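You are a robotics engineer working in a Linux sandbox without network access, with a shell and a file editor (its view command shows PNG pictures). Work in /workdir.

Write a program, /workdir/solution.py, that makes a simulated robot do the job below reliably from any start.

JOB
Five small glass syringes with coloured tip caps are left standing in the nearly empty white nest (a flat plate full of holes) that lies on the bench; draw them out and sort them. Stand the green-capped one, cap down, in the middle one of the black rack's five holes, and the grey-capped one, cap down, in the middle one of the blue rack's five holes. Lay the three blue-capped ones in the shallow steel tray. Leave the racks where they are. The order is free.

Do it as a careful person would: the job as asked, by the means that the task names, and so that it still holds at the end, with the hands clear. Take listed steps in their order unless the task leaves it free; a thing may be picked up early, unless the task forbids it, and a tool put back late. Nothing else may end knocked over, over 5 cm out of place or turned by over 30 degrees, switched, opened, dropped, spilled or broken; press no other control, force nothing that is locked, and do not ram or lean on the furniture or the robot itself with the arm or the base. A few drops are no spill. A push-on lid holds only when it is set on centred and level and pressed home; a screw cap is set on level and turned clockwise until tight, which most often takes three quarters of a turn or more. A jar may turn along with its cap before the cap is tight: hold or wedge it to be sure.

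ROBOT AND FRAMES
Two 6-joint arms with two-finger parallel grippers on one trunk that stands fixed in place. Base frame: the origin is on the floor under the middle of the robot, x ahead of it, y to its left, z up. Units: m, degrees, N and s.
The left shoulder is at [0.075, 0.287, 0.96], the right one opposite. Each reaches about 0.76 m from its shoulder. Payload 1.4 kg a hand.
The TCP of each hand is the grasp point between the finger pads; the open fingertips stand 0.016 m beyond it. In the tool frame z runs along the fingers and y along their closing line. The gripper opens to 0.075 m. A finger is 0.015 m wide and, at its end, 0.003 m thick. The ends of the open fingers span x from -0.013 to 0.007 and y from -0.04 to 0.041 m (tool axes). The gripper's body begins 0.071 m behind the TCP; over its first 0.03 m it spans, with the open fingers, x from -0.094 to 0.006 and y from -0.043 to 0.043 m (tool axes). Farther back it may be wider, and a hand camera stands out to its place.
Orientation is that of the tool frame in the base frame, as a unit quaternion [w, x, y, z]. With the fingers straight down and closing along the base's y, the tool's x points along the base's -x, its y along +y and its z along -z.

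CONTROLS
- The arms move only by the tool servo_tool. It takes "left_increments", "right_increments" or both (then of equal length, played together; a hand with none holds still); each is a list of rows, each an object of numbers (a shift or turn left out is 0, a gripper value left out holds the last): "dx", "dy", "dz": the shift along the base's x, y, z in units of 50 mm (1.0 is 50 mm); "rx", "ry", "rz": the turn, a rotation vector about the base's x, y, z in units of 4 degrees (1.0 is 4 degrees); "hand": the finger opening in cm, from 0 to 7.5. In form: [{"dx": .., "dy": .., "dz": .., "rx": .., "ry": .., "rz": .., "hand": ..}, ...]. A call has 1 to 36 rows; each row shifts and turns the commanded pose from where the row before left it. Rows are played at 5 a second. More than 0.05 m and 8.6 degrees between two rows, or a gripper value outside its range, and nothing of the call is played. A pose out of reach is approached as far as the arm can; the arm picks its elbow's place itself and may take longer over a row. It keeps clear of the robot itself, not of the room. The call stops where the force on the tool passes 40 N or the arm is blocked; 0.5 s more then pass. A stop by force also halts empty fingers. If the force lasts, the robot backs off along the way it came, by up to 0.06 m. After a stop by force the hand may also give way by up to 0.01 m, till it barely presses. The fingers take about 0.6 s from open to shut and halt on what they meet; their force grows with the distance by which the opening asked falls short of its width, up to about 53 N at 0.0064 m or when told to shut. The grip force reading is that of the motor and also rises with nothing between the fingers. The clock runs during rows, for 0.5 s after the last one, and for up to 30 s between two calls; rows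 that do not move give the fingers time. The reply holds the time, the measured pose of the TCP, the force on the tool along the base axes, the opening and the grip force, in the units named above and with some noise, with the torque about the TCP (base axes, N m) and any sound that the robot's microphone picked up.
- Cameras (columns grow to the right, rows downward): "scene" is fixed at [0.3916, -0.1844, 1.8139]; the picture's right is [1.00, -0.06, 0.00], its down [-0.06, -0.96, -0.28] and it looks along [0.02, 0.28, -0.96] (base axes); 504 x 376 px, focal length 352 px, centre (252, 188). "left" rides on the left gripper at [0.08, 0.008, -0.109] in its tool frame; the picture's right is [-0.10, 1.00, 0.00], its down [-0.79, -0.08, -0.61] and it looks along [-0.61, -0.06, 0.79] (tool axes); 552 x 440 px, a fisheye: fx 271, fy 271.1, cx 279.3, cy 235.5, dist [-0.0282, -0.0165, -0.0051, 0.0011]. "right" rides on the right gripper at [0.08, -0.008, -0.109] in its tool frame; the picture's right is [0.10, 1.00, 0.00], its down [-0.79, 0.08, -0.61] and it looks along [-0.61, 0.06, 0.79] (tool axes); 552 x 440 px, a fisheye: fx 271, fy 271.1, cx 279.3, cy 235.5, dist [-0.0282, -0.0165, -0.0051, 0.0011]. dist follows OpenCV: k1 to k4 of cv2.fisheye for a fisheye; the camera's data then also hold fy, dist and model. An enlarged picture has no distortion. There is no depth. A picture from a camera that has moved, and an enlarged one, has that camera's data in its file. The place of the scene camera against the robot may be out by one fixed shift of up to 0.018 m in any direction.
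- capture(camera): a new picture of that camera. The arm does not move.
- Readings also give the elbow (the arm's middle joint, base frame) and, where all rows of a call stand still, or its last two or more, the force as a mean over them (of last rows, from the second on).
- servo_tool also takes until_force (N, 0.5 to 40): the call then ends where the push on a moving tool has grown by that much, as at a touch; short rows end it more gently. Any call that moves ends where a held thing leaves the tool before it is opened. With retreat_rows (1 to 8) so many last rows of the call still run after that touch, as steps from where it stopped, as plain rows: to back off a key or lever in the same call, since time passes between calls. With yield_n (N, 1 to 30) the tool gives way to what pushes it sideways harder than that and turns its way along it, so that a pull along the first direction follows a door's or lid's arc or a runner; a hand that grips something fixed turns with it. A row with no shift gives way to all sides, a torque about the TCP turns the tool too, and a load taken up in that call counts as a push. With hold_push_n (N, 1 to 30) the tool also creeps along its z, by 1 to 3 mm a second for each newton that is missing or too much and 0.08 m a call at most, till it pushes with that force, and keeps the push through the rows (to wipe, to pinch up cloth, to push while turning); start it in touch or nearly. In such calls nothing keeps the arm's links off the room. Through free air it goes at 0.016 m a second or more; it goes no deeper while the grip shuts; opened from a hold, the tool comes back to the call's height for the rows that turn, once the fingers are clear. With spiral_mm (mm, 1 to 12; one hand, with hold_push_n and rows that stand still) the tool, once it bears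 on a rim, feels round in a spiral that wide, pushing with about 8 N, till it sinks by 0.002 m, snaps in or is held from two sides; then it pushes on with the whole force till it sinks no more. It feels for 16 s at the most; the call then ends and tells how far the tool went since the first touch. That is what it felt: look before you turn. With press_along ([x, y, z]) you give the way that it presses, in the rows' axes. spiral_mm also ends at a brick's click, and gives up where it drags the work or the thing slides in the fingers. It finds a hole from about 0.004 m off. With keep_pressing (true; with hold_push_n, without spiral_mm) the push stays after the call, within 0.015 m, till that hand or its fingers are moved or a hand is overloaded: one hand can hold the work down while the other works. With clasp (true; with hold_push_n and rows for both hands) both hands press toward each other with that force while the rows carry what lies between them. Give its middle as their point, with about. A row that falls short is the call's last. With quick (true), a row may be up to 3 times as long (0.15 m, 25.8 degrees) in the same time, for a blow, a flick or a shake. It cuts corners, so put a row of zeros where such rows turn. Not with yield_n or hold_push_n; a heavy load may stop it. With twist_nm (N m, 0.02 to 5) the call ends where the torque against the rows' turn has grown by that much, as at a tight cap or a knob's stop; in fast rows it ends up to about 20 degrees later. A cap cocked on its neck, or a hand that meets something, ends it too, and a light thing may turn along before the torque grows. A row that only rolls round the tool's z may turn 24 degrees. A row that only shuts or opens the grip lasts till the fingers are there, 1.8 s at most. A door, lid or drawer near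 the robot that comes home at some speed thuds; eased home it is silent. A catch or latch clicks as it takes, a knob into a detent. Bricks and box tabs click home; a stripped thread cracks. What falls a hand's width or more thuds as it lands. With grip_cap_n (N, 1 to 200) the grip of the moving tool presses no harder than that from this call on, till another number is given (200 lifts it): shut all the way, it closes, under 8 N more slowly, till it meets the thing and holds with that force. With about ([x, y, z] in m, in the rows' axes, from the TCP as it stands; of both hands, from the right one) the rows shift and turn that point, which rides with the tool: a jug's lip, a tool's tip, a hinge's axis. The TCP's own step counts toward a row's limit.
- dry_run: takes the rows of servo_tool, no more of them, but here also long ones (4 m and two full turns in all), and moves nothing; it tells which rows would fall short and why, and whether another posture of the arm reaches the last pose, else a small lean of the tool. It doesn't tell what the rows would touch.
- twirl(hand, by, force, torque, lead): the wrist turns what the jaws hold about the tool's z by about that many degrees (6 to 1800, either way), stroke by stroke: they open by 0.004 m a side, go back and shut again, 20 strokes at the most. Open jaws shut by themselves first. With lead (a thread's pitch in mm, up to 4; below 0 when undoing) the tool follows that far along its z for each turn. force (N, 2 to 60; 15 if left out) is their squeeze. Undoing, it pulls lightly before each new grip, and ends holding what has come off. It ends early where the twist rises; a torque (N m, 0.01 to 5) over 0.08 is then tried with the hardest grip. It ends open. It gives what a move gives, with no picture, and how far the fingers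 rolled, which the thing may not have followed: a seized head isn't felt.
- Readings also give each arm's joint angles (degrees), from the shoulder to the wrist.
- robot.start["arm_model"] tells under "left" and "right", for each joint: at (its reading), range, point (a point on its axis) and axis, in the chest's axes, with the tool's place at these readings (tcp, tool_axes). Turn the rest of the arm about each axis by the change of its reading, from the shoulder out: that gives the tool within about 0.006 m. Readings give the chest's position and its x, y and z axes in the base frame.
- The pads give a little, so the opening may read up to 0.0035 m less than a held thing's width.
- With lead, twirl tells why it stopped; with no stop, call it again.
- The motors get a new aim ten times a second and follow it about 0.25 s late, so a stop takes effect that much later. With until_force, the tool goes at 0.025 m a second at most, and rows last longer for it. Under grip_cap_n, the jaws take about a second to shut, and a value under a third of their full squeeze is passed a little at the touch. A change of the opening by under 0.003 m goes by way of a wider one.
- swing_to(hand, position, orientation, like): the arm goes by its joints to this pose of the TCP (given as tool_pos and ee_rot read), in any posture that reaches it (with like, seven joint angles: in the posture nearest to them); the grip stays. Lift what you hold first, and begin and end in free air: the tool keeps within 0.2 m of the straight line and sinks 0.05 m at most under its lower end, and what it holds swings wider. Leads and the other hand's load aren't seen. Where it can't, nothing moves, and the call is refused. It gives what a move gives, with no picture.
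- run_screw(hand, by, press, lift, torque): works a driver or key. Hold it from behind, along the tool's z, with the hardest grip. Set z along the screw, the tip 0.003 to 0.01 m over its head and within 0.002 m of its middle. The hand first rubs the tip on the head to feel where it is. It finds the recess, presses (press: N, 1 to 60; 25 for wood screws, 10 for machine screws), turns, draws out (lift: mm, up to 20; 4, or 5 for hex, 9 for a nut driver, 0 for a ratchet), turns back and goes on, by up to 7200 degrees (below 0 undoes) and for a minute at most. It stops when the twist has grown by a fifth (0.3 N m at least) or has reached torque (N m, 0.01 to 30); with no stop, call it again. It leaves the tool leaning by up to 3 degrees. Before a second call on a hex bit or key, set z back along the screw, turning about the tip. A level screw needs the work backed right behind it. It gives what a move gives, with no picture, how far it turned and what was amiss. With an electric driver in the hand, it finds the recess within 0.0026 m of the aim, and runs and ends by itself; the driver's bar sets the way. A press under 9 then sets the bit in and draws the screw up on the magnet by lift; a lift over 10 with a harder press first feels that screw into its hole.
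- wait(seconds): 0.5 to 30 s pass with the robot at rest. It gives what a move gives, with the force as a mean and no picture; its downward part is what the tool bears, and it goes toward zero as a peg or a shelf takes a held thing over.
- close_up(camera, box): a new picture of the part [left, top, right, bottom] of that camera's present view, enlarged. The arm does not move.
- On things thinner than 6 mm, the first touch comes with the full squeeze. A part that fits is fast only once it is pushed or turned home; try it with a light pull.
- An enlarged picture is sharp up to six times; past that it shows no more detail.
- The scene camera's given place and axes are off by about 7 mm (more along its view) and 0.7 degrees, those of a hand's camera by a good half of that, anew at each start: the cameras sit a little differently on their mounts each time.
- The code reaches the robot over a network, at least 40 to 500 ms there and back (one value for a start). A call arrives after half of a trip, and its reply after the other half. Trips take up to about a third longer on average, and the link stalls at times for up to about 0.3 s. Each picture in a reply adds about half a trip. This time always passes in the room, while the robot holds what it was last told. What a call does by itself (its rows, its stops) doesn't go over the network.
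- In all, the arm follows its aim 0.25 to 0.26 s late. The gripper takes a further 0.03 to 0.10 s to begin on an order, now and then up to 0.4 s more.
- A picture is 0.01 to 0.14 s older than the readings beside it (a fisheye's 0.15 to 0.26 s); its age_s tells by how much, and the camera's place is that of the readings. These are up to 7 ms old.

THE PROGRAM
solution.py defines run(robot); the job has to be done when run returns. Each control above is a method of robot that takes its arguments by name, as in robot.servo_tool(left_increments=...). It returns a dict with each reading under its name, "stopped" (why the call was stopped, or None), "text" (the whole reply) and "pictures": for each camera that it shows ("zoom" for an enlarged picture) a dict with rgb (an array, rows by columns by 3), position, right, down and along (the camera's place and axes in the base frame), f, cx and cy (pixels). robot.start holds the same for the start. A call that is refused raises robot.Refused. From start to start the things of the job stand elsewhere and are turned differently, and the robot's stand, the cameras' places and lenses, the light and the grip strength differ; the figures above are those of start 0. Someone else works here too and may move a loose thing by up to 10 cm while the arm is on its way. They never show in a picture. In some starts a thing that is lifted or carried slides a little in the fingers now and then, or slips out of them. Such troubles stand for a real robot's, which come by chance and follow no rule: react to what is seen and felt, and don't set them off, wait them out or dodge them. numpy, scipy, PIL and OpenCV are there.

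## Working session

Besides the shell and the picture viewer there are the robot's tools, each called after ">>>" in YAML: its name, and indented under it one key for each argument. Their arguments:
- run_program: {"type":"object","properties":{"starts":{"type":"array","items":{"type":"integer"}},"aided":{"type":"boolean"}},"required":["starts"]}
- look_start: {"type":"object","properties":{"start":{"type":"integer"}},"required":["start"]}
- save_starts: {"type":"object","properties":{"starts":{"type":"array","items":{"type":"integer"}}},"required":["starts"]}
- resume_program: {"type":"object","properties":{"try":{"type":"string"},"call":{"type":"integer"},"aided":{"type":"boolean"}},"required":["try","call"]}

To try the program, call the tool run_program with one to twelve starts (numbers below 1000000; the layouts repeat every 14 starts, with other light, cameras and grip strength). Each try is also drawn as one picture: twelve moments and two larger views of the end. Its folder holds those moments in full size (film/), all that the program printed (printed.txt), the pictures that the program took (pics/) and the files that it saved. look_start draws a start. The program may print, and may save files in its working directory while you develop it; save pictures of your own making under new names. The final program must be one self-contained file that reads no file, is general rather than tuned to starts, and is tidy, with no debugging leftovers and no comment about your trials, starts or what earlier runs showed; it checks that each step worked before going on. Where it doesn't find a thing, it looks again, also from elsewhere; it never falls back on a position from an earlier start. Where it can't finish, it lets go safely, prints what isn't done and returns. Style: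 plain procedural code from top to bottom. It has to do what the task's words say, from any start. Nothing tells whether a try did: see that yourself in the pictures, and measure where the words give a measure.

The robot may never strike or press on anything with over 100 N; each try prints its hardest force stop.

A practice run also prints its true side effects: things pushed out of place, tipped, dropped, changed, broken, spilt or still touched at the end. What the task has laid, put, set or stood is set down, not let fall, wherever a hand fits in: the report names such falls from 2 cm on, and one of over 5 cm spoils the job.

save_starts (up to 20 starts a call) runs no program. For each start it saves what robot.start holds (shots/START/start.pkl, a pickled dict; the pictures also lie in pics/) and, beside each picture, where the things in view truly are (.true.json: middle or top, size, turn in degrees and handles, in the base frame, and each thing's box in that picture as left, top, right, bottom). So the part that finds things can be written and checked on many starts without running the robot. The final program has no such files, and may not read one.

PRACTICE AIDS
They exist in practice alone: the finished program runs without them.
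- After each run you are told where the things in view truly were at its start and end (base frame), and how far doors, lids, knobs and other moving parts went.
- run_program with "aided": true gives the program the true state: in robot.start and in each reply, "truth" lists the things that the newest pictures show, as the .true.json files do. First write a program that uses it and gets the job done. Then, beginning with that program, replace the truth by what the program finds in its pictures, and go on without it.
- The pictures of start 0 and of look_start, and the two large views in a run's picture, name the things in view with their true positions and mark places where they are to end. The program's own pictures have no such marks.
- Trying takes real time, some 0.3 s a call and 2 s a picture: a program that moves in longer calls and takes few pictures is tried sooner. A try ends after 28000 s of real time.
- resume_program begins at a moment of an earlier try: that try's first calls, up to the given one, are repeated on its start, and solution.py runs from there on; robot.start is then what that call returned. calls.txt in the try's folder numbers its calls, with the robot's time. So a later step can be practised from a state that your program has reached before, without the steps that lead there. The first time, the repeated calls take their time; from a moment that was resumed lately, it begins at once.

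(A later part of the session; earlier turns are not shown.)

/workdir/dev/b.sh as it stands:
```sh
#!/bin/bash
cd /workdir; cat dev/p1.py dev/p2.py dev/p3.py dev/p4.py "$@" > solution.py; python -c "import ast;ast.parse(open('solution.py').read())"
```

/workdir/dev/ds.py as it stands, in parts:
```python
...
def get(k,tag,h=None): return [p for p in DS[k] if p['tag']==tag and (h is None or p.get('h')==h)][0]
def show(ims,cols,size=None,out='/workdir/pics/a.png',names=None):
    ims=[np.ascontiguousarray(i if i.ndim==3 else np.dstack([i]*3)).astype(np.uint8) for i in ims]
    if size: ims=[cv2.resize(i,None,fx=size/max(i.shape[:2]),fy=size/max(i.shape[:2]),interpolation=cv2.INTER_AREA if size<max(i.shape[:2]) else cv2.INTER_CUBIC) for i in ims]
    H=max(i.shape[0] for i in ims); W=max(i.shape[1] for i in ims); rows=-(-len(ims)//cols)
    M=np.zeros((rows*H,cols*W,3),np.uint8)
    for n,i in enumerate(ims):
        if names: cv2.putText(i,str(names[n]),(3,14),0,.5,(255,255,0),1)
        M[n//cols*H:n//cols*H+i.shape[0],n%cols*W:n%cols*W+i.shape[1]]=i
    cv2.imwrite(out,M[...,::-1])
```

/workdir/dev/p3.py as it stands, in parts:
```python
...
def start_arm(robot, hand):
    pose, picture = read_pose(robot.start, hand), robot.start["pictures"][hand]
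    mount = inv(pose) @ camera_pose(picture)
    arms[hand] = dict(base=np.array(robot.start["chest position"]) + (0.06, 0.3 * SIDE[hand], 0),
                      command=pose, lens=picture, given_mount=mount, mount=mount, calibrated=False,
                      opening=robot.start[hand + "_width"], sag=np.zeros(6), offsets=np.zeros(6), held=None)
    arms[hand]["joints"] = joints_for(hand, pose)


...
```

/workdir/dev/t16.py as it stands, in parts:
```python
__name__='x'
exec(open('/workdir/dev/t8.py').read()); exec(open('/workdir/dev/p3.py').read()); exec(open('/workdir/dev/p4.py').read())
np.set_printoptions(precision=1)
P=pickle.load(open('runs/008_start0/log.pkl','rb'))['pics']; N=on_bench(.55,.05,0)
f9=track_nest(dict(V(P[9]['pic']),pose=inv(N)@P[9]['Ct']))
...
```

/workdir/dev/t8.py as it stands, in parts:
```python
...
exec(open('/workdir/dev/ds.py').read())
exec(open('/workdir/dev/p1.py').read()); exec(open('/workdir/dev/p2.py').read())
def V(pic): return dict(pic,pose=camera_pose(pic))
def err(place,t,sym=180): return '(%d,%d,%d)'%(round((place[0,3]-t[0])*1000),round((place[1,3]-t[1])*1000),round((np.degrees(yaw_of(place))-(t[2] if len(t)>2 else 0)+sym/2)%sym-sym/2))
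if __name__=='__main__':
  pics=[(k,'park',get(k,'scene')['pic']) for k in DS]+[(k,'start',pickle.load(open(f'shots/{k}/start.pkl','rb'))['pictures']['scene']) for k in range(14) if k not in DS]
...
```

```bash
cd /workdir; cat dev/p4.py; cat dev/dbg.py; cat dev/lay.py
```

```text
# ---------------------------------------------------------------- the job

def above(name, height, x=0.0, y=0.0):
    return apply(places[name], (x, y, height))


def park(robot, hand):
    """Fold the arm away to its side, clear of the bench and the scene camera's view."""
    point = arms[hand]["base"] + (0.163, 0.163 * SIDE[hand], 0.04)
    move(robot, hand, aim(hand, point, 0.09), straight=False)


def view_from(robot, hand, name, back, height, degrees, swing=0.0):
    """Take the hand to a lookout so far before and above a thing."""
    middle = above(name, height)
    point = middle - back * outward(hand, middle, swing)
    move(robot, hand, aim(hand, point, least_pitch(hand, [point], degrees, swing), swing), straight=False)


def spot(robot, names):
    """Find the places of things in the scene camera; racks and nest are confirmed enlarged."""
    picture = robot.capture(camera="scene")["pictures"]["scene"]
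    scene = dict(picture, pose=camera_pose(picture))
    for name in names:
        if name == "tray":
            score, place = tray_candidates(scene, *WORK_AREA)[0]
            if score > 0.3:
                places[name] = place
            continue
        half, top, find = (0.15, RING_TOP, find_nest) if name == "nest" else (0.09, RACK_TOP, find_rack)
        guesses = nest_candidates(scene) if name == "nest" else [
            place for _, place in rack_candidates(scene, name, *WORK_AREA)]
        for guess in guesses:
            box = box_round(scene, corners(guess, half, half, top))
            view = dict(robot.close_up(camera="scene", box=box)["pictures"]["zoom"], pose=scene["pose"])
            fitted = find(moved(view, inv(guess)))
            if fitted is not None:
                place = scene["pose"] @ inv(fitted["pose"])
                places[name] = on_bench(*place[:2, 3], yaw_of(place))
                break


def calibrate(robot, hand):
    """Find out how the camera sits on the hand, from the fingertips seen against the nest."""
    arm = arms[hand]
    arm["opening"] = 0.04
    for back in (0.15, 0.13, 0.17, 0.11):
        view_from(robot, hand, "nest", back, 0.13, 25)
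        view = look(robot, hand, corners(true_pose(hand) @ frame((0, 0, -0.02)), 0.02, 0.035, 0.04))
        view["pose"] = arm["given_mount"]
        found = find_fingertips(view, arm["width"])
        if found is None:
            continue
        eye, spread = view["pose"][:3, 3], np.array([0.004] * 3 + [0.007] * 3)

        def errors(x):
            return np.r_[(project(moved(view, nudge(x * spread, eye)), found[0]) - found[1]).ravel(), x]

        fit = least_squares(errors, np.zeros(6))
        if norm(fit.fun) < 5:
            arm.update(mount=nudge(fit.x * spread, eye) @ view["pose"], calibrated=True)
            return
    raise RuntimeError(f"the {hand} fingertips were not seen")


def watch_nest(robot, hand, points):
    """Look closely at part of the nest and correct the arm by it: the view in the nest's frame."""
    view = track_nest(moved(look(robot, hand, points), inv(places["nest"])))
    if view is None:
        raise RuntimeError("the nest is not where it was")
    adopt(hand, "nest", view)
    return view


def hidden_by(view, hole):
    """Which holes lie behind a syringe that stands in this one."""
    eye = view["pose"][:3, 3]
    sight = (HOLES - eye)[:, :2]
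    part = sight @ (HOLES[hole] - eye)[:2] / (sight ** 2).sum(1)
    passing = eye + part[:, None] * (HOLES - eye)
    return ((part < 0.99) & (norm((passing - HOLES[hole])[:, :2], axis=1) < FLANGE_RADIUS + 0.004)
            & (passing[:, 2] < FLANGE_AT + 0.012))


def take_stock(view):
    """The colour of the cap in each hole that holds a syringe."""
    signs, stock, hidden = cap_signs(view), {}, np.zeros(len(HOLES), bool)
    for colour in ("green", "blue"):
        for hole in np.nonzero(signs[colour] > 1)[0]:
            stock[hole] = colour
            hidden |= hidden_by(view, hole)
    grey = np.where(hidden, 0, np.nan_to_num(signs["grey"]))
    for hole in norm(HOLES - view["pose"][:3, 3], axis=1).argsort():
        if grey[hole] > max(0.8, 0.6 * grey.max()) and not hidden[hole]:
            stock[hole] = "grey"
            hidden |= hidden_by(view, hole)
    return stock


def survey(robot, hand, colour):
    """Find the nest and the syringes in it, from further lookouts if none of the colour shows."""
    arms[hand]["opening"] = 0.075
    for back, height, swing in ((0.07, 0.15, 0), (0.07, 0.15, 0.35), (0.07, 0.15, -0.35), (0.12, 0.2, 0)):
        view_from(robot, hand, "nest", back, height, 35, swing)
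        view = find_nest(moved(look(robot, hand), inv(places["nest"])))
        if view is None:
            continue
        adopt(hand, "nest", view)
        stock = take_stock(watch_nest(robot, hand, corners(places["nest"], 0.1, 0.085, RING_TOP)))
        if colour in stock.values():
            return stock
    raise RuntimeError(f"no {colour} cap was seen in the nest")


def clearance(hand, pose, flanges):
    """The least gap between the hand's fingers or camera and syringes standing with their flanges there."""
    balls = [(x, side * (PICK_OPENING / 2 + radius), z, radius) for side in (-1, 1)
             for x, z, radius in ((0.004, 0.014, 0.002), (-0.011, 0.014, 0.002), (0.002, -0.005, 0.004),
                                  (-0.02, 0.0, 0.004), (0.0, -0.025, 0.007))]
    balls = np.array(balls + [(*arms[hand]["mount"][:3, 3], 0.018)])
    gaps = apply(pose, balls[:, :3])[:, None] - np.reshape(flanges, (-1, 3))
    beside = np.maximum(norm(gaps[..., :2], axis=2) - FLANGE_RADIUS, 0)
    return (np.hypot(beside, np.maximum(gaps[..., 2], 0)) - balls[:, 3:]).min(initial=1)


def plan_pick(hand, stock, colour, target):
    """Choose the hole, and the hand's lean and swing, that keep best clear of the other syringes."""
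    flanges = {hole: above("nest", FLANGE_AT, *HOLES[hole, :2]) for hole in stock}
    ends = [above(target, FLANGE_AT + RACK_TOP + 0.015)] if target != "tray" else []
    plans = []
    for hole in (hole for hole in stock if stock[hole] == colour):
        others = [flanges[other] for other in stock if other != hole]
        for swing in (0, 0.25, -0.25):
            points = [flanges[hole], flanges[hole] + (0, 0, 0.04)] + ends
            pitch = least_pitch(hand, points, 40 if target == "tray" else 33, swing, GRIP)
            gap = clearance(hand, aim(hand, flanges[hole], pitch, swing, GRIP), others)
            away = norm(flanges[hole] - arms[hand]["base"])
            plans.append((min(gap, 0.005) - 0.006 * abs(swing) - 0.01 * away, hole, pitch, swing))
    return max(plans)[1:]


def pick(robot, hand, colour, target):
    """Grip a syringe of the colour by its flange and draw it out of the nest."""
    arm = arms[hand]
    hole, pitch, swing = plan_pick(hand, survey(robot, hand, colour), colour, target)

    def over_hole(rise):
        return above("nest", FLANGE_AT + rise, *HOLES[hole, :2])

    def watch():
        return watch_nest(robot, hand, corners(places["nest"] @ frame(HOLES[hole] * (1, 1, 0)), 0.045, 0.045, 0.07))

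    arm["opening"] = PICK_OPENING
    move(robot, hand, aim(hand, over_hole(0.04), pitch, swing, GRIP))
    if not cap_signs(watch())[colour][hole] > 1:
        raise RuntimeError(f"the {colour} cap did not show from close by")
    for rise, leeway in ((0.028, (0.004, 0.0015, 0.004)), (0, (0.0015, 0.0006, 0.0015))):
        for attempt in range(6):
            move(robot, hand, shifted(hand, GRIP, over_hole(rise)) if attempt or not rise
                 else aim(hand, over_hole(rise), pitch, swing, GRIP), stride=0.01)
            watch()
            miss = apply(inv(true_pose(hand)), over_hole(rise)) - GRIP
            if (abs(miss) < leeway).all():
                break
        if (abs(miss) > 2.5 * np.array(leeway)).any():
            raise RuntimeError("the hand did not settle on the syringe")
    set_opening(robot, hand, 0)
    if not 0.009 < arm["width"] < 0.019:
        raise RuntimeError("the fingers did not close on the syringe")
    view = dict(watch(), pose=arm["mount"])
    flange, up = apply(inv(true_pose(hand)), over_hole(0)) * (1, 0, 1), true_pose(hand)[2, :3]
    arm["held"] = dict(gripped=flange, flange=flange, tip=flange - FLANGE_AT * up, up=up,
                       pattern=upright_patch(view, flange, up, 0.008, 0.004)[0])
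    move(robot, hand, shifted(hand, GRIP, apply(true_pose(hand), GRIP) + (0, 0, 0.035)), stride=0.008)
    carry(robot, hand, over_hole(CARRY_HEIGHT), pitch)
    watch_held(hand, look(robot, hand, held_corners(hand)))
    return pitch


def carry(robot, hand, point, pitch):
    """Take the held flange to a point, leaning further than asked only where the reach needs it."""
    flange = arms[hand]["held"]["flange"]
    pitch = least_pitch(hand, [point], np.degrees(pitch), 0, flange)
    move(robot, hand, aim(hand, point, pitch, 0, flange))
    if arms[hand]["width"] < 0.007:
        raise RuntimeError("the syringe slipped out of the fingers")


def held_corners(hand):
    held = arms[hand]["held"]
    return np.vstack([corners(true_pose(hand) @ frame(held[end] - (0, 0, 0.012)), 0.012, 0.015, 0.024)
                      for end in ("flange", "tip")])


def watch_held(hand, view, span=0.008):
    """Update how the syringe sits in the fingers."""
    held, view = arms[hand]["held"], dict(view, pose=arms[hand]["mount"])
    shift, match = flange_shift(view, held)
    flange = held["gripped"] + shift if match > 0.5 else held["flange"]
    tip, clearness = find_tip(view, flange, held["tip"] + flange - held["flange"], span)
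    held["q"] = match, clearness
    held.update(flange=flange, tip=tip if clearness > 0.3 else held["tip"] + flange - held["flange"])


def locate(robot, hand, name, pitch):
    """Carry the syringe to a lookout before its rack or tray, and find that afresh."""
    for back, rise, sideways in ((0.03, 0, 0), (0.08, 0.04, 0), (0.05, 0.02, 0.06), (0.05, 0.02, -0.06)):
        middle = above(name, FLANGE_AT + CARRY_HEIGHT + rise)
        carry(robot, hand, middle - back * outward(hand, middle) + sideways * outward(hand, middle, np.pi / 2), pitch)
        view = look(robot, hand)
        area = middle[:2] - 0.21, middle[:2] + 0.21
        if name == "tray":
            score, place = tray_candidates(view, *area)[0]
            if score > 0.3:
                places[name] = place
                return view
            continue
        for _, guess in rack_candidates(view, name, *area)[:2]:
            fitted = find_rack(moved(look(robot, hand, corners(guess, 0.085, 0.04, RACK_TOP)), inv(guess)))
            if fitted is not None:
                adopt(hand, name, fitted)
                return view
    raise RuntimeError(f"the {name} was not found")


def watch_rack(robot, hand, name):
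    """Look at the rack and the held syringe together: its tip and flange in the rack's frame."""
    view = look(robot, hand, np.vstack([corners(places[name], 0.074, 0.028, RACK_TOP), held_corners(hand)]))
    fitted = track_rack(moved(view, inv(places[name])))
    if fitted is None:
        raise RuntimeError(f"the {name} is not where it was")
    adopt(hand, name, fitted)
    held = arms[hand]["held"]
    watch_held(hand, view, 0.005)
    return apply(inv(places[name]) @ true_pose(hand), [held["tip"], held["flange"]])


def stand_in_rack(robot, hand, name, pitch):
    """Lower the cap into the rack's middle hole, steering by the picture, and let go at the bottom."""
    arm, held = arms[hand], arms[hand]["held"]
    locate(robot, hand, name, pitch)
    carry(robot, hand, above(name, FLANGE_AT + CARRY_HEIGHT), pitch)
    height = RACK_TOP + 0.015
    move(robot, hand, aim(hand, above(name, height), pitch, 0, held["tip"]))
    for _ in range(24):
        tip, flange = watch_rack(robot, hand, name)
        if tip[2] < RACK_FLOOR + 0.003:
            break
        if tip[2] < RACK_TOP - 0.004:
            height = max(tip[2] - 0.012, RACK_FLOOR + 0.001)
            move(robot, hand, shifted(hand, held["flange"], above(name, height + FLANGE_AT)), stride=0.004)
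            continue
        if tip[2] > RACK_TOP + 0.007:
            height = RACK_TOP + 0.004
        elif norm(tip[:2]) < 0.0008:
            height = RACK_TOP - 0.007
        else:
            height = np.clip(tip[2], RACK_TOP + 0.003, RACK_TOP + 0.005)
        move(robot, hand, shifted(hand, held["tip"], above(name, height)), stride=0.004)
    else:
        raise RuntimeError(f"the cap did not go into the {name}")
    set_opening(robot, hand, PICK_OPENING)
    watch_rack(robot, hand, name)
    arm["held"] = None
    move(robot, hand, shifted(hand, GRIP, apply(true_pose(hand), GRIP) + (0, 0, 0.035)), stride=0.01)
    point = above(name, FLANGE_AT + CARRY_HEIGHT)
    move(robot, hand, aim(hand, point, least_pitch(hand, [point], np.degrees(pitch))))


def lay_in_tray(robot, hand, pitch, slot):
    """Set the cap on the tray's floor and swing the flange down beyond it, so that the syringe lies."""
    arm, held = arms[hand], arms[hand]["held"]
    watch_held(hand, locate(robot, hand, "tray", pitch))
    out = outward(hand, above("tray", 0))
    lengthwise = abs(places["tray"][:3, 0] @ out)
    middle = above("tray", 0, 0.04 * slot, 0) if lengthwise < 0.75 else (
        above("tray", 0) + 0.026 * slot * outward(hand, above("tray", 0), np.pi / 2))
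    out = outward(hand, middle)
    foot = middle - 0.036 * out + (0, 0, TRAY_FLOOR + CAP_RADIUS)
    pitch = least_pitch(hand, [foot + 0.07 * out + (0, 0, height) for height in (0.02, 0.07)], 15, 0, held["flange"])
    start = aim(hand, foot, pitch, 0, held["tip"])
    carry(robot, hand, apply(start, held["flange"]) + (0, 0, CARRY_HEIGHT), pitch)
    move(robot, hand, frame((0, 0, 0.012)) @ start)
    first = np.arcsin((apply(start, held["flange"]) - foot) @ out / FLANGE_AT)
    arc = [foot + FLANGE_AT * (np.sin(tilt) * out + (0, 0, np.cos(tilt))) + 0.005 * (tilt - first) * out
           for tilt in np.linspace(first, np.radians(73), 7)]
    move(robot, hand, *[aim(hand, point, pitch, 0, held["flange"]) for point in arc], stride=0.006)
    look(robot, hand, corners(places["tray"], 0.09, 0.06, 0.03))
    set_opening(robot, hand, PICK_OPENING)
    arm["held"] = None
    point = arc[-1] + (0, 0, 0.11) - 0.03 * out
    move(robot, hand, aim(hand, arc[-1] + (0, 0, 0.04), pitch, 0, held["flange"]),
         aim(hand, point, least_pitch(hand, [point], np.degrees(pitch))))
    look(robot, hand, corners(places["tray"], 0.09, 0.06, 0.03))


def run(robot):
    for hand in SIDE:
        start_arm(robot, hand)
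        park(robot, hand)
    spot(robot, ("nest", "black rack", "blue rack", "tray"))
    for colour, target, count in JOBS:
        hand = "left" if places[target][1, 3] > 0 else "right"
        if not arms[hand]["calibrated"]:
            calibrate(robot, hand)
        for number in range(count):
            pitch = pick(robot, hand, colour, target)
            if target == "tray":
                lay_in_tray(robot, hand, pitch, (0, 1, -1)[number])
            else:
                stand_in_rack(robot, hand, target, pitch)
        if colour != "green":
            park(robot, hand)


# ---- dev logging
import pickle, traceback, time, copy
np.set_printoptions(precision=1, suppress=True, linewidth=170)
LOG=[]; OUT=open('trace.txt','w'); STATE=dict(n=0,t=0,truth=None)
def say(*a): print(STATE['n'],'%.0fs'%STATE['t'],*a,file=OUT,flush=True)
def mm(x): return (np.asarray(x)*1000).round(1)
class Spy:
    def __init__(s,r): s.r=r; s.start=r.start; s.Refused=r.Refused
    def __getattr__(s,name):
        def f(**kw):
            r=getattr(s.r,name)(**kw); STATE['n']+=1; STATE['t']=r.get('clock',STATE['t']); STATE['reply']=r
            if r.get('truth'): STATE['truth']=r['truth']
            if 'sound' in r['text'].lower() or 'heard' in r['text'].lower(): say('SOUND',[l for l in r['text'].split('\n') if 'sound' in l.lower() or 'heard' in l.lower()])
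            return r
        return f
def wrap(name,after):
    f=globals()[name]
    def g(*a,**k):
        r=f(*a,**k); after(r,*a,**k); return r
    globals()[name]=g
def tr(key):
    return [(o['centre'],o['tilt'],o['foot_top_z'][0]) for o in STATE['truth'] or [] if key in o['name'] and 'centre' in o]
def _look(r,robot,hand,points=None):
    LOG.append(dict(n=STATE['n'],hand=hand,view=r,arm=copy.deepcopy({k:v for k,v in arms[hand].items() if k!='lens'}),places=dict(places),truth=STATE['reply'].get('truth')))
def _move(r,robot,hand,*goals,**k):
    say('  move',hand[0],'goal',mm(goals[-1][:3,3]),'err',mm(true_pose(hand)[:3,3]-goals[-1][:3,3]),'dq',np.degrees(arms[hand]['joints']+arms[hand]['offsets']-joints_for(hand,goals[-1])).round(2).tolist(),'w',arms[hand]['width'])
def _adopt(r,hand,name,view): say('  adopt',name,'tcp',mm(true_pose(hand)[:3,3]),'off',np.degrees(arms[hand]['offsets']),'place',mm(places[name][:2,3]),'%.1f'%np.degrees(yaw_of(places[name])),*view.get('q',()))
def _held(r,hand,view,*a):
    h=arms[hand]['held']; say('  held fl',mm(h['flange']-h['gripped']),'tip',mm(h['tip']-h['gripped']+FLANGE_AT*h['up']),np.round(h['q'],2).tolist(),[t for t in tr('capped') if t[2]>.8015 or t[1]])
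wrap('look',_look); wrap('move',_move); wrap('adopt',_adopt); wrap('watch_held',_held)
wrap('watch_rack',lambda r,*a,**k: say('RACK tip',mm(r[0]),'flange',mm(r[1])))
wrap('take_stock',lambda r,v: say('STOCK',{int(k):c for k,c in r.items()},'grey',np.nan_to_num(cap_signs(v)['grey'])[16].round(1)))
wrap('plan_pick',lambda r,*a: say('PLAN',int(r[0]),np.degrees(r[1:])))
wrap('calibrate',lambda r,robot,hand: say('CAL',hand,mm(apply(arms[hand]['given_mount']@inv(arms[hand]['mount']),FINGERTIP))))
wrap('set_opening',lambda r,robot,hand,o: say('GRIP',o,arms[hand]['width'],STATE['reply'][hand+'_finger_force']))
wrap('spot',lambda r,*a: say('SPOT',{k:(mm(p[:2,3]).tolist(),round(np.degrees(yaw_of(p)))) for k,p in places.items()}))
_run=run
def run(robot):
    try: _run(Spy(robot))
    except Exception: say(traceback.format_exc()); print(traceback.format_exc()[-400:])
    pickle.dump(LOG,open('log.pkl','wb'))
LAY={0:((.55,.05),(.424,-.262,46),(.577,-.23,156),(.625,.36,-82)),1:((.5,-.05),(.432,-.244,106),(.517,-.304,86),(.58,.199,-97)),2:((.5,0),(.396,-.282,178),(.547,-.337,-47),(.561,.223,-137)),3:((.5,0),(.446,-.168,-10),(.549,-.344,-21),(.464,.293,125)),4:((.45,-.05),(.377,-.383,101),(.472,-.308,-84),(.5,.278,20)),5:((.5,-.05),(.398,-.25,-139),(.581,-.329,-77),(.42,.234,-45)),6:((.5,0),(.421,-.218,-84),(.525,-.29,-94),(.47,.276,45)),7:((.55,-.05),(.463,-.318,-125),(.578,-.288,104),(.541,.199,23)),8:((.45,-.05),(.367,-.361,178),(.397,-.26,144),(.421,.153,-159)),9:((.45,-.05),(.425,-.385,156),(.5,-.24,121),(.495,.185,151)),10:((.6,0),(.472,-.291,144),(.658,-.231,-106),(.518,.271,82)),11:((.55,.05),(.431,-.186,-86),(.631,-.143,-22),(.512,.26,-89)),12:((.5,-.05),(.411,-.403,47),(.564,-.252,-135),(.536,.268,-103)),13:((.5,0),(.418,-.34,-174),(.45,-.182,-19),(.471,.282,41))}
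NAMES=('empty syringe nest','black sample rack','blue sample rack','steel tray')
def layout(truth):
    def cost(k): return sum(np.hypot(*(np.array(o['centre'][:2])-LAY[k][NAMES.index(o['name'])][:2])) for o in truth if o['name'] in NAMES)
    return min(LAY,key=cost)
```

```bash
cd /workdir; dev/b.sh dev/dbg.py
```

```text
(no output)
```

>>> run_program:
  starts: [1]
  aided: true

```text
start 1: the program ran to its end; ended at 0 s after 1 calls; force stops 0; side effects: none; picture: runs/012_start1/film.png
truly, at the start (base frame, m): green capped syringe middle [0.475, -0.128, 0.832], turned -90.0 degrees; black sample rack hole 3 top [0.432, -0.244, 0.805], turned 106.0 degrees; grey capped syringe middle [0.525, -0.111, 0.832], turned -90.0 degrees; blue sample rack hole 3 top [0.517, -0.304, 0.805], turned 86.0 degrees; blue capped syringe middle [0.475, -0.024, 0.832], turned -90.0 degrees; steel tray middle [0.58, 0.199, 0.809], turned -97.0 degrees; blue capped syringe middle [0.505, -0.007, 0.832], turned -90.0 degrees; blue capped syringe middle [0.535, -0.024, 0.832], turned -90.0 degrees; black sample rack middle [0.432, -0.244, 0.817], turned 106.0 degrees; empty syringe nest middle [0.5, -0.05, 0.808], turned -90.0 degrees; blue sample rack middle [0.517, -0.304, 0.817], turned 86.0 degrees
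truly, at the end (base frame, m): green capped syringe middle [0.475, -0.128, 0.832], turned -90.0 degrees; black sample rack hole 3 top [0.432, -0.244, 0.805], turned 106.0 degrees; grey capped syringe middle [0.525, -0.111, 0.832], turned -90.0 degrees; blue sample rack hole 3 top [0.517, -0.304, 0.805], turned 86.0 degrees; blue capped syringe middle [0.475, -0.024, 0.832], turned -90.0 degrees; steel tray middle [0.58, 0.199, 0.809], turned -97.0 degrees; blue capped syringe middle [0.505, -0.007, 0.832], turned -90.0 degrees; blue capped syringe middle [0.535, -0.024, 0.832], turned -90.0 degrees; black sample rack middle [0.432, -0.244, 0.817], turned 106.0 degrees; empty syringe nest middle [0.5, -0.05, 0.808], turned -90.0 degrees; blue sample rack middle [0.517, -0.304, 0.817], turned 86.0 degrees
ents": rows}, **options)
  File "solution.py", line 980, in f
    r=getattr(s.r,name)(**kw); STATE['n']+=1; STATE['t']=r.get('clock',STATE['t']); STATE['reply']=r
    return self._answer()
           ~~~~~~~~~~~~^^
Refused: 7.51 is not a number from 0 to 7.5
```

```bash
cd /workdir; sed -i 's/opening=robot.start\[hand + "_width"\], sag/opening=0.075, sag/' dev/p3.py; dev/b.sh dev/dbg.py
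```

```text
(no output)
```

>>> run_program:
  starts: [1]
  aided: true

```text
start 1: the program ran to its end; ended at 82 s after 50 calls; force stops 0; side effects: none; picture: runs/013_start1/film.png
truly, at the start (base frame, m): green capped syringe middle [0.475, -0.128, 0.832], turned -90.0 degrees; black sample rack hole 3 top [0.432, -0.244, 0.805], turned 106.0 degrees; grey capped syringe middle [0.525, -0.111, 0.832], turned -90.0 degrees; blue sample rack hole 3 top [0.517, -0.304, 0.805], turned 86.0 degrees; blue capped syringe middle [0.475, -0.024, 0.832], turned -90.0 degrees; steel tray middle [0.58, 0.199, 0.809], turned -97.0 degrees; blue capped syringe middle [0.505, -0.007, 0.832], turned -90.0 degrees; blue capped syringe middle [0.535, -0.024, 0.832], turned -90.0 degrees; black sample rack middle [0.432, -0.244, 0.817], turned 106.0 degrees; empty syringe nest middle [0.5, -0.05, 0.808], turned -90.0 degrees; blue sample rack middle [0.517, -0.304, 0.817], turned 86.0 degrees
truly, at the end (base frame, m): black sample rack hole 3 top [0.432, -0.244, 0.805], turned 106.0 degrees; grey capped syringe middle [0.525, -0.111, 0.832], turned -90.0 degrees; blue sample rack hole 3 top [0.517, -0.304, 0.805], turned 86.0 degrees; blue capped syringe middle [0.475, -0.024, 0.832], turned -90.0 degrees; steel tray middle [0.58, 0.199, 0.809], turned -97.0 degrees; blue capped syringe middle [0.505, -0.007, 0.832], turned -90.0 degrees; blue capped syringe middle [0.535, -0.024, 0.832], turned -90.0 degrees; empty syringe nest middle [0.5, -0.05, 0.808], turned -90.0 degrees; black sample rack middle [0.432, -0.244, 0.817], turned 106.0 degrees; blue sample rack middle [0.517, -0.304, 0.817], turned 86.0 degrees; green pot lid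 middle [0.675, -0.38, 0.879], turned -90.0 degrees; quality sample pot middle [0.675, -0.38, 0.841], turned -90.0 degrees; syringe middle [0.833, -0.036, 0.884], turned -90.0 degrees; syringe middle [0.843, -0.053, 0.884], turned -90.0 degrees; syringe middle [0.833, -0.208, 0.884], turned -90.0 degrees; batch record pad middle [0.41, 0.65, 0.804], turned -87.0 degrees
truly, parts that move: green start button slides from 0 (shut) to 4 (open) mm: -0 at the start, -0 to -0 on the way, -0 at the end; row lifter switch turns from -45 (shut) to 45 (open) degrees: 45 at the start, 45 to 45 on the way, 45 at the end; red emergency stop button slides from 0 (shut) to 7 (open) mm: 0 at the start, 0 to 0 on the way, 0 at the end; nest stops switch turns from -45 (shut) to 45 (open) degrees: -45 at the start, -45 to -45 on the way, -45 at the end
Traceback (most recent call last):
  File "solution.py", line 1008, in run
    try: _run(Spy(robot))
         ~~~~^^^^^^^^^^^^
  File "solution.py", line 961, in run
    pitch = pick(robot, hand, colour, target)
  File "solution.py", line 810, in pick
    raise RuntimeError(f"the {colour} cap did not show from close by")
RuntimeError: the grey cap did not show from close by
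```

```bash
cd /workdir; cat runs/013_start1/trace.txt | cut -c1-200
```

```text
1 5s   move l goal [223.  463.1 999.9] err [ 0.2 -0.8  0.3] dq [-0.33, -0.01, -0.05, 0.15, 0.28, -0.28] w 0.0751
2 10s   move r goal [ 223.  -462.9  999.9] err [-1.  -0.4  1.2] dq [-0.17, -0.14, -0.15, 0.21, -0.05, -0.21] w 0.0751
6 10s SPOT {'nest': ([493.6, -42.4], 0), 'black rack': ([425.2, -234.9], 106), 'blue rack': ([509.1, -292.7], 87), 'tray': ([575.0, 207.5], 85)}
7 26s   move r goal [ 364.7 -119.   930. ] err [-1.6  0.3 -3.7] dq [-0.08, 0.38, 0.3, -0.14, 0.4, 0.45] w 0.0399
8 26s CAL right [ 3.4  2.1 20.3]
9 29s   move r goal [433.5 -78.1 950. ] err [-1.2  0.2 -0.8] dq [0.04, -0.18, 0.43, -0.28, 0.24, -0.31] w 0.075
10 29s   adopt nest tcp [426.4 -87.  943.6] off [ 0.2  0.1  0.1  2.5 -1.8 -1.5] place [491.8 -53.1] -0.0
11 29s   adopt nest tcp [426.  -87.5 943.7] off [ 0.2  0.1  0.   2.7 -1.9 -1.5] place [491.2 -54. ] -0.0
11 29s STOCK {3: 'green', 63: 'blue', 66: 'blue', 75: 'blue'} grey -0.2
11 29s PLAN 3 [33.  0.]
12 33s   move r goal [ 464.2 -132.4  900. ] err [ 1.8  0.4 -1.1] dq [-0.0, 0.49, -0.42, -0.02, -0.08, -0.07] w 0.0259
13 33s   adopt nest tcp [ 466.5 -131.4  899.7] off [ 0.3  0.   0.   2.8 -1.8 -1.6] place [491.7 -55. ] -0.0
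14 35s   move r goal [ 464.7 -133.4  888. ] err [-0.3  0.3  0.4] dq [0.05, 0.09, -0.33, 0.47, 0.0, 0.04] w 0.0259
15 35s   adopt nest tcp [ 465.2 -132.9  888.4] off [ 0.3  0.   0.   2.8 -1.8 -1.7] place [491.8 -55. ] -0.0
16 38s   move r goal [ 464.8 -133.4  860. ] err [-0.9  0.7  1.4] dq [0.1, -0.38, 0.26, -0.08, 0.05, 0.05] w 0.0259
17 38s   adopt nest tcp [ 464.3 -132.7  861.3] off [ 0.2  0.   0.   2.8 -1.8 -1.6] place [491.5 -54.4] -0.0
18 40s GRIP 0 0.0153 9.2
19 40s   adopt nest tcp [ 464.3 -132.8  860.6] off [ 0.2  0.   0.   2.8 -1.8 -1.6] place [491.4 -54.6] -0.0
20 43s   move r goal [ 464.3 -132.8  895.6] err [0.8 0.9 0.2] dq [0.02, 0.19, -0.32, 0.12, 0.14, -0.06] w 0.0153
21 45s   move r goal [ 464.4 -133.   942.6] err [-0.  -0.5  0.2] dq [-0.09, 0.02, -0.12, 0.2, 0.07, 0.0] w 0.0153
22 45s   held fl [0.1 0.  0.1] tip [ 0.3 -0.7 -0.1] [0.6499999761581421, 0.6499999761581421] [([0.475, -0.128, 0.913], 1, 0.881)]
23 47s   move r goal [ 393.  -240.6  942.7] err [-1.6  0.1  2.9] dq [0.03, -0.65, -0.02, 0.48, 0.1, -0.17] w 0.0154
25 47s   adopt black rack tcp [ 392.  -239.7  945.1] off [ 0.4  0.1  0.   2.5 -1.9 -1.4] place [ 424.4 -249.2] 105.7 0.92 5
26 51s   move r goal [ 421.7 -249.6  942.7] err [-0.  -1.  -3.2] dq [-0.3, 0.22, 0.46, -0.56, 0.36, -0.21] w 0.0154
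27 52s   move r goal [ 421.9 -248.9  910.7] err [ 0.5  1.1 -1.2] dq [0.09, 0.41, -0.24, 0.09, 0.14, 0.11] w 0.0154
28 52s   adopt black rack tcp [ 422.5 -248.2  909.7] off [ 0.4  0.1 -0.   2.7 -1.9 -1.2] place [ 423.7 -247.3] 105.7 0.93 4
28 52s   held fl [0.1 0.  0.1] tip [ 0.  -0.6  0.2] [0.7200000286102295, 0.699999988079071] [([0.433, -0.245, 0.882], 0, 0.849)]
28 52s RACK tip [-1.2 -1.1 48.9] flange [ -0.9  -1.3 111.9]
29 55s   move r goal [ 421.1 -247.3  899.8] err [0.1 1.3 0.1] dq [0.18, 0.07, -0.1, 0.05, -0.02, 0.24] w 0.0154
30 55s   adopt black rack tcp [ 422.5 -245.9  899.5] off [ 0.4  0.1  0.   2.4 -1.9 -1.2] place [ 424.7 -247.4] 105.7 0.93 4
30 55s   held fl [0.1 0.  0.1] tip [ 0.1 -0.6  0.1] [0.7699999809265137, 0.7400000095367432] [([0.432, -0.242, 0.871], 0, 0.839)]
30 55s RACK tip [ 1.3 -0.9 38.7] flange [  1.7  -0.9 101.7]
31 56s   move r goal [ 422.  -247.3  899.5] err [-0.1 -0.4  1.3] dq [0.04, -0.16, -0.13, 0.26, -0.22, 0.02] w 0.0154
32 56s   adopt black rack tcp [ 422.6 -247.6  899.8] off [ 0.4  0.2  0.1  2.3 -1.8 -1.3] place [ 424.8 -248.1] 105.7 0.94 4
32 56s   held fl [0.1 0.  0.1] tip [ 0.1 -0.6  0.1] [0.75, 0.7300000190734863] [([0.432, -0.244, 0.872], 1, 0.84)]
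32 56s RACK tip [-0.  -0.6 39.1] flange [  0.7  -0.6 102.1]
33 59s   move r goal [ 422.  -247.7  888.7] err [-0.7 -0.1 -0.7] dq [-0.01, 0.03, 0.09, 0.05, -0.05, 0.31] w 0.0154
34 59s   adopt black rack tcp [ 422.4 -247.8  888.5] off [ 0.4  0.1  0.   2.4 -1.8 -1.3] place [ 425.1 -247.9] 105.7 0.92 4
34 59s   held fl [0.1 0.  0.2] tip [-0.  -0.5  0.2] [0.8100000023841858, 0.6700000166893005] [([0.431, -0.244, 0.86], 1, 0.828)]
34 59s RACK tip [-0.1 -0.2 27.7] flange [ 0.5 -0.1 90.7]
35 61s   move r goal [ 422.5 -248.3  876.5] err [-0.1 -0.5 -0.5] dq [-0.09, 0.02, 0.11, -0.14, 0.04, 0.01] w 0.0154
36 61s   adopt black rack tcp [ 423.  -248.4  875.8] off [ 0.4  0.1  0.   2.4 -1.8 -1.3] place [ 425.  -248.6] 105.7 0.92 4
36 61s   held fl [0.1 0.  0.1] tip [ 0.3 -0.5 -0. ] [0.8399999737739563, 0.6299999952316284] [([0.432, -0.244, 0.848], 1, 0.815)]
36 61s RACK tip [-0.3 -0.4 15. ] flange [ 0.3 -0.8 78. ]
37 64s   move r goal [ 422.4 -248.9  866.7] err [-0.1 -0.1 -0.6] dq [-0.06, 0.05, 0.09, -0.13, 0.1, 0.04] w 0.0154
38 64s   adopt black rack tcp [ 422.8 -249.   866.1] off [ 0.4  0.1  0.   2.4 -1.8 -1.3] place [ 424.9 -248.8] 105.7 0.92 4
38 64s   held fl [0.1 0.  0.1] tip [ 3.4 -0.7 -2.2] [0.8199999928474426, 0.49000000953674316] [([0.432, -0.244, 0.838], 1, 0.806)]
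38 64s RACK tip [-0.1  3.7  5.5] flange [ 0.  -0.5 68.4]
39 66s GRIP 0.026 0.0263 0.1
40 66s   adopt black rack tcp [ 422.7 -249.4  866. ] off [ 0.4  0.1  0.   2.4 -1.8 -1.4] place [ 424.9 -248.9] 105.7 0.94 4
40 66s   held fl [ 0.4 -0.6  0.7] tip [ 2.8 -0.3 -0.8] [0.6000000238418579, 0.5] [([0.432, -0.245, 0.837], 0, 0.805)]
40 66s RACK tip [-0.4  2.5  4.6] flange [-0.9 -0.3 67.6]
41 68s   move r goal [ 422.7 -249.4  901. ] err [ 0.6 -0.   2.3] dq [0.01, -0.42, 0.08, -0.16, -0.08, 0.08] w 0.0263
42 70s   move r goal [ 424.9 -248.9  945. ] err [ 0.4 -0.6 -0.2] dq [0.06, -0.05, 0.15, -0.25, -0.42, 0.27] w 0.0263
43 72s   move r goal [430.5 -89.2 950. ] err [ 0.5  0.4 -2. ] dq [-0.07, 0.47, -0.25, 0.12, 0.23, -0.02] w 0.0752
44 72s   adopt nest tcp [431.3 -89.3 947.1] off [ 0.4  0.1  0.1  2.5 -1.9 -1.4] place [490.8 -51.6] -0.1
45 72s   adopt nest tcp [431.  -89.9 947.2] off [ 0.4  0.1  0.   2.7 -2.  -1.4] place [490.2 -52.5] -0.1
45 72s STOCK {63: 'blue', 66: 'blue', 75: 'blue'} grey 0.5
46 77s   move r goal [ 445.2 -106.   950. ] err [ 0.8  0.5 -0.5] dq [0.12, 0.24, -0.21, -0.01, -0.28, 0.12] w 0.0752
47 77s   adopt nest tcp [ 446.8 -104.5  949.7] off [ 0.4  0.1  0.   2.6 -1.8 -1.5] place [491.1 -53. ] -0.1
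48 77s   adopt nest tcp [ 446.8 -105.   949.7] off [ 0.4  0.1  0.   2.7 -2.  -1.6] place [490.8 -53.7] -0.1
48 77s STOCK {63: 'blue', 66: 'blue', 75: 'blue', 16: 'grey'} grey 1.2
48 77s PLAN 16 [33.  0.]
49 82s   move r goal [ 512.6 -115.   900. ] err [0.1 1.  2. ] dq [0.08, -0.29, 0.12, -0.21, 0.06, 0.12] w 0.042
50 82s   adopt nest tcp [ 512.4 -113.7  901.7] off [ 0.5  0.1  0.   2.9 -1.7 -1.6] place [490.2 -54.1] -0.1
50 82s Traceback (most recent call last):
  File "solution.py", line 1008, in run
    try: _run(Spy(robot))
         ~~~~^^^^^^^^^^^^
  File "solution.py", line 961, in run
    pitch = pick(robot, hand, colour, target)
  File "solution.py", line 810, in pick
    raise RuntimeError(f"the {colour} cap did not show from close by")
RuntimeError: the grey cap did not show from close by
```

View /workdir/runs/013_start1/film.png

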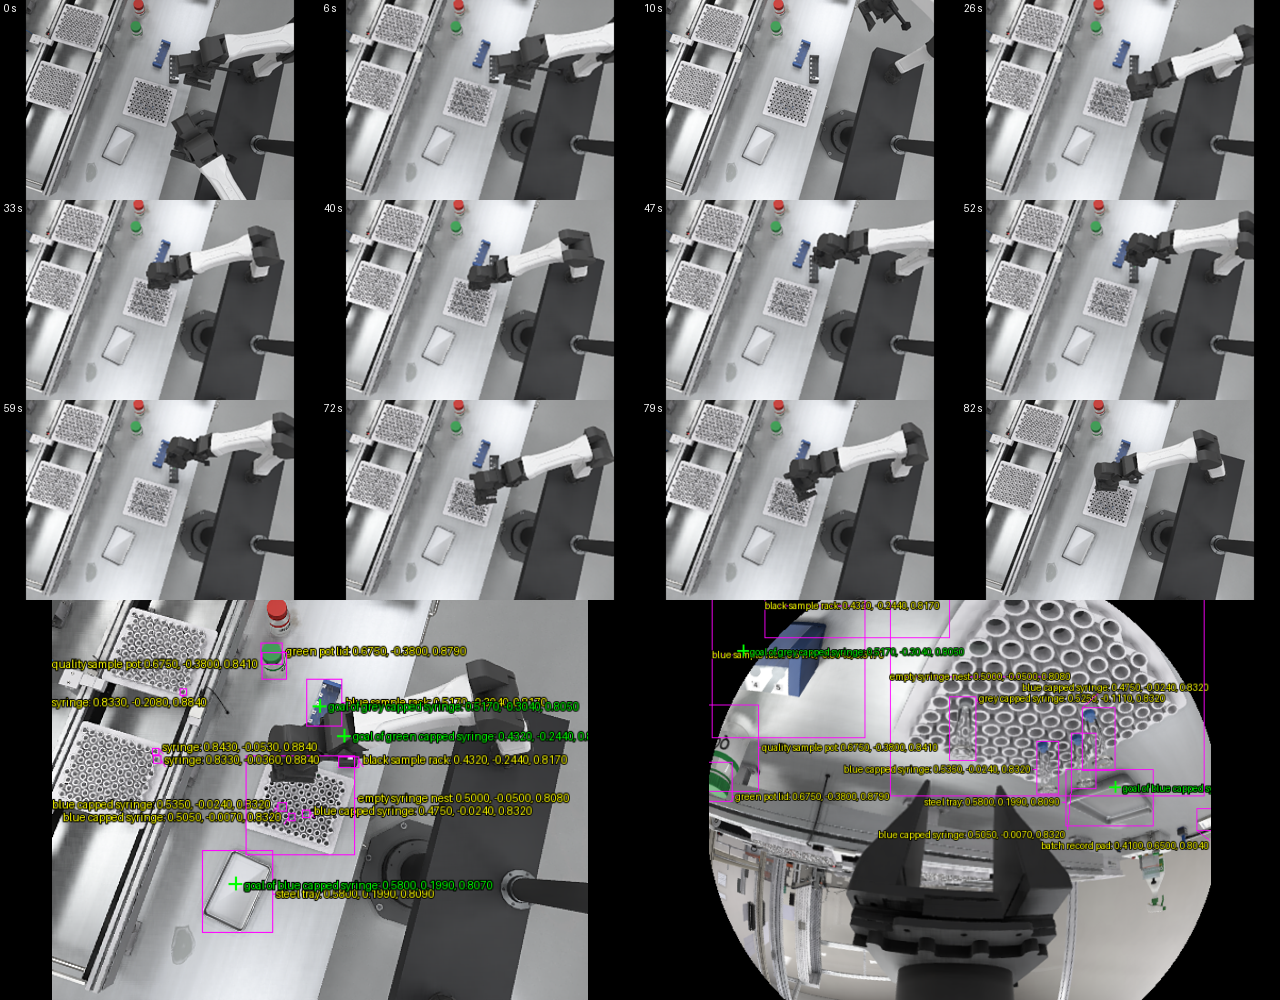

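```bash
cd /workdir
cat > dev/lg.py <<'E'
import pickle,sys,glob,cv2,numpy as np
exec(open('/workdir/dev/p1.py').read()); exec(open('/workdir/dev/p2.py').read()); exec(open('/workdir/dev/p3.py').read()); exec(open('/workdir/dev/p4.py').read())
exec(open('/workdir/dev/lay.py').read())
np.set_printoptions(precision=2,suppress=True,linewidth=170)
def load(r):
    d=glob.glob('/workdir/runs/%s*'%r)[0]
    return {e['n']:e for e in pickle.load(open(d+'/log.pkl','rb'))}
def show(ims,cols=3,size=420,out='/workdir/pics/a.png',names=None):
    rows=(len(ims)+cols-1)//cols; M=np.zeros((rows*size,cols*size,3),np.uint8)
    for i,im in enumerate(ims):
        im=np.asarray(im)
        if im.ndim==2: im=np.dstack([im]*3)
        im=np.clip(im,0,255).astype(np.uint8); s=size/max(im.shape[:2]); im=cv2.resize(im,(min(size,int(im.shape[1]*s)),min(size,int(im.shape[0]*s))),interpolation=cv2.INTER_AREA if s<1 else cv2.INTER_CUBIC)
        if names: cv2.putText(im,str(names[i]),(3,14),0,.5,(255,255,0),1)
        M[i//cols*size:i//cols*size+im.shape[0],i%cols*size:i%cols*size+im.shape[1]]=im
    cv2.imwrite(out,M[...,::-1])
if __name__=='__main__':
    L=load(sys.argv[1]); ns=[int(a) for a in sys.argv[4:]]
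    show([L[n]['view']['rgb'][::-1,::-1].copy() for n in ns],int(sys.argv[2]),int(sys.argv[3]),names=ns)
E
python dev/lg.py 013 2 700 45 48 50 38
```

```text
(no output)
```

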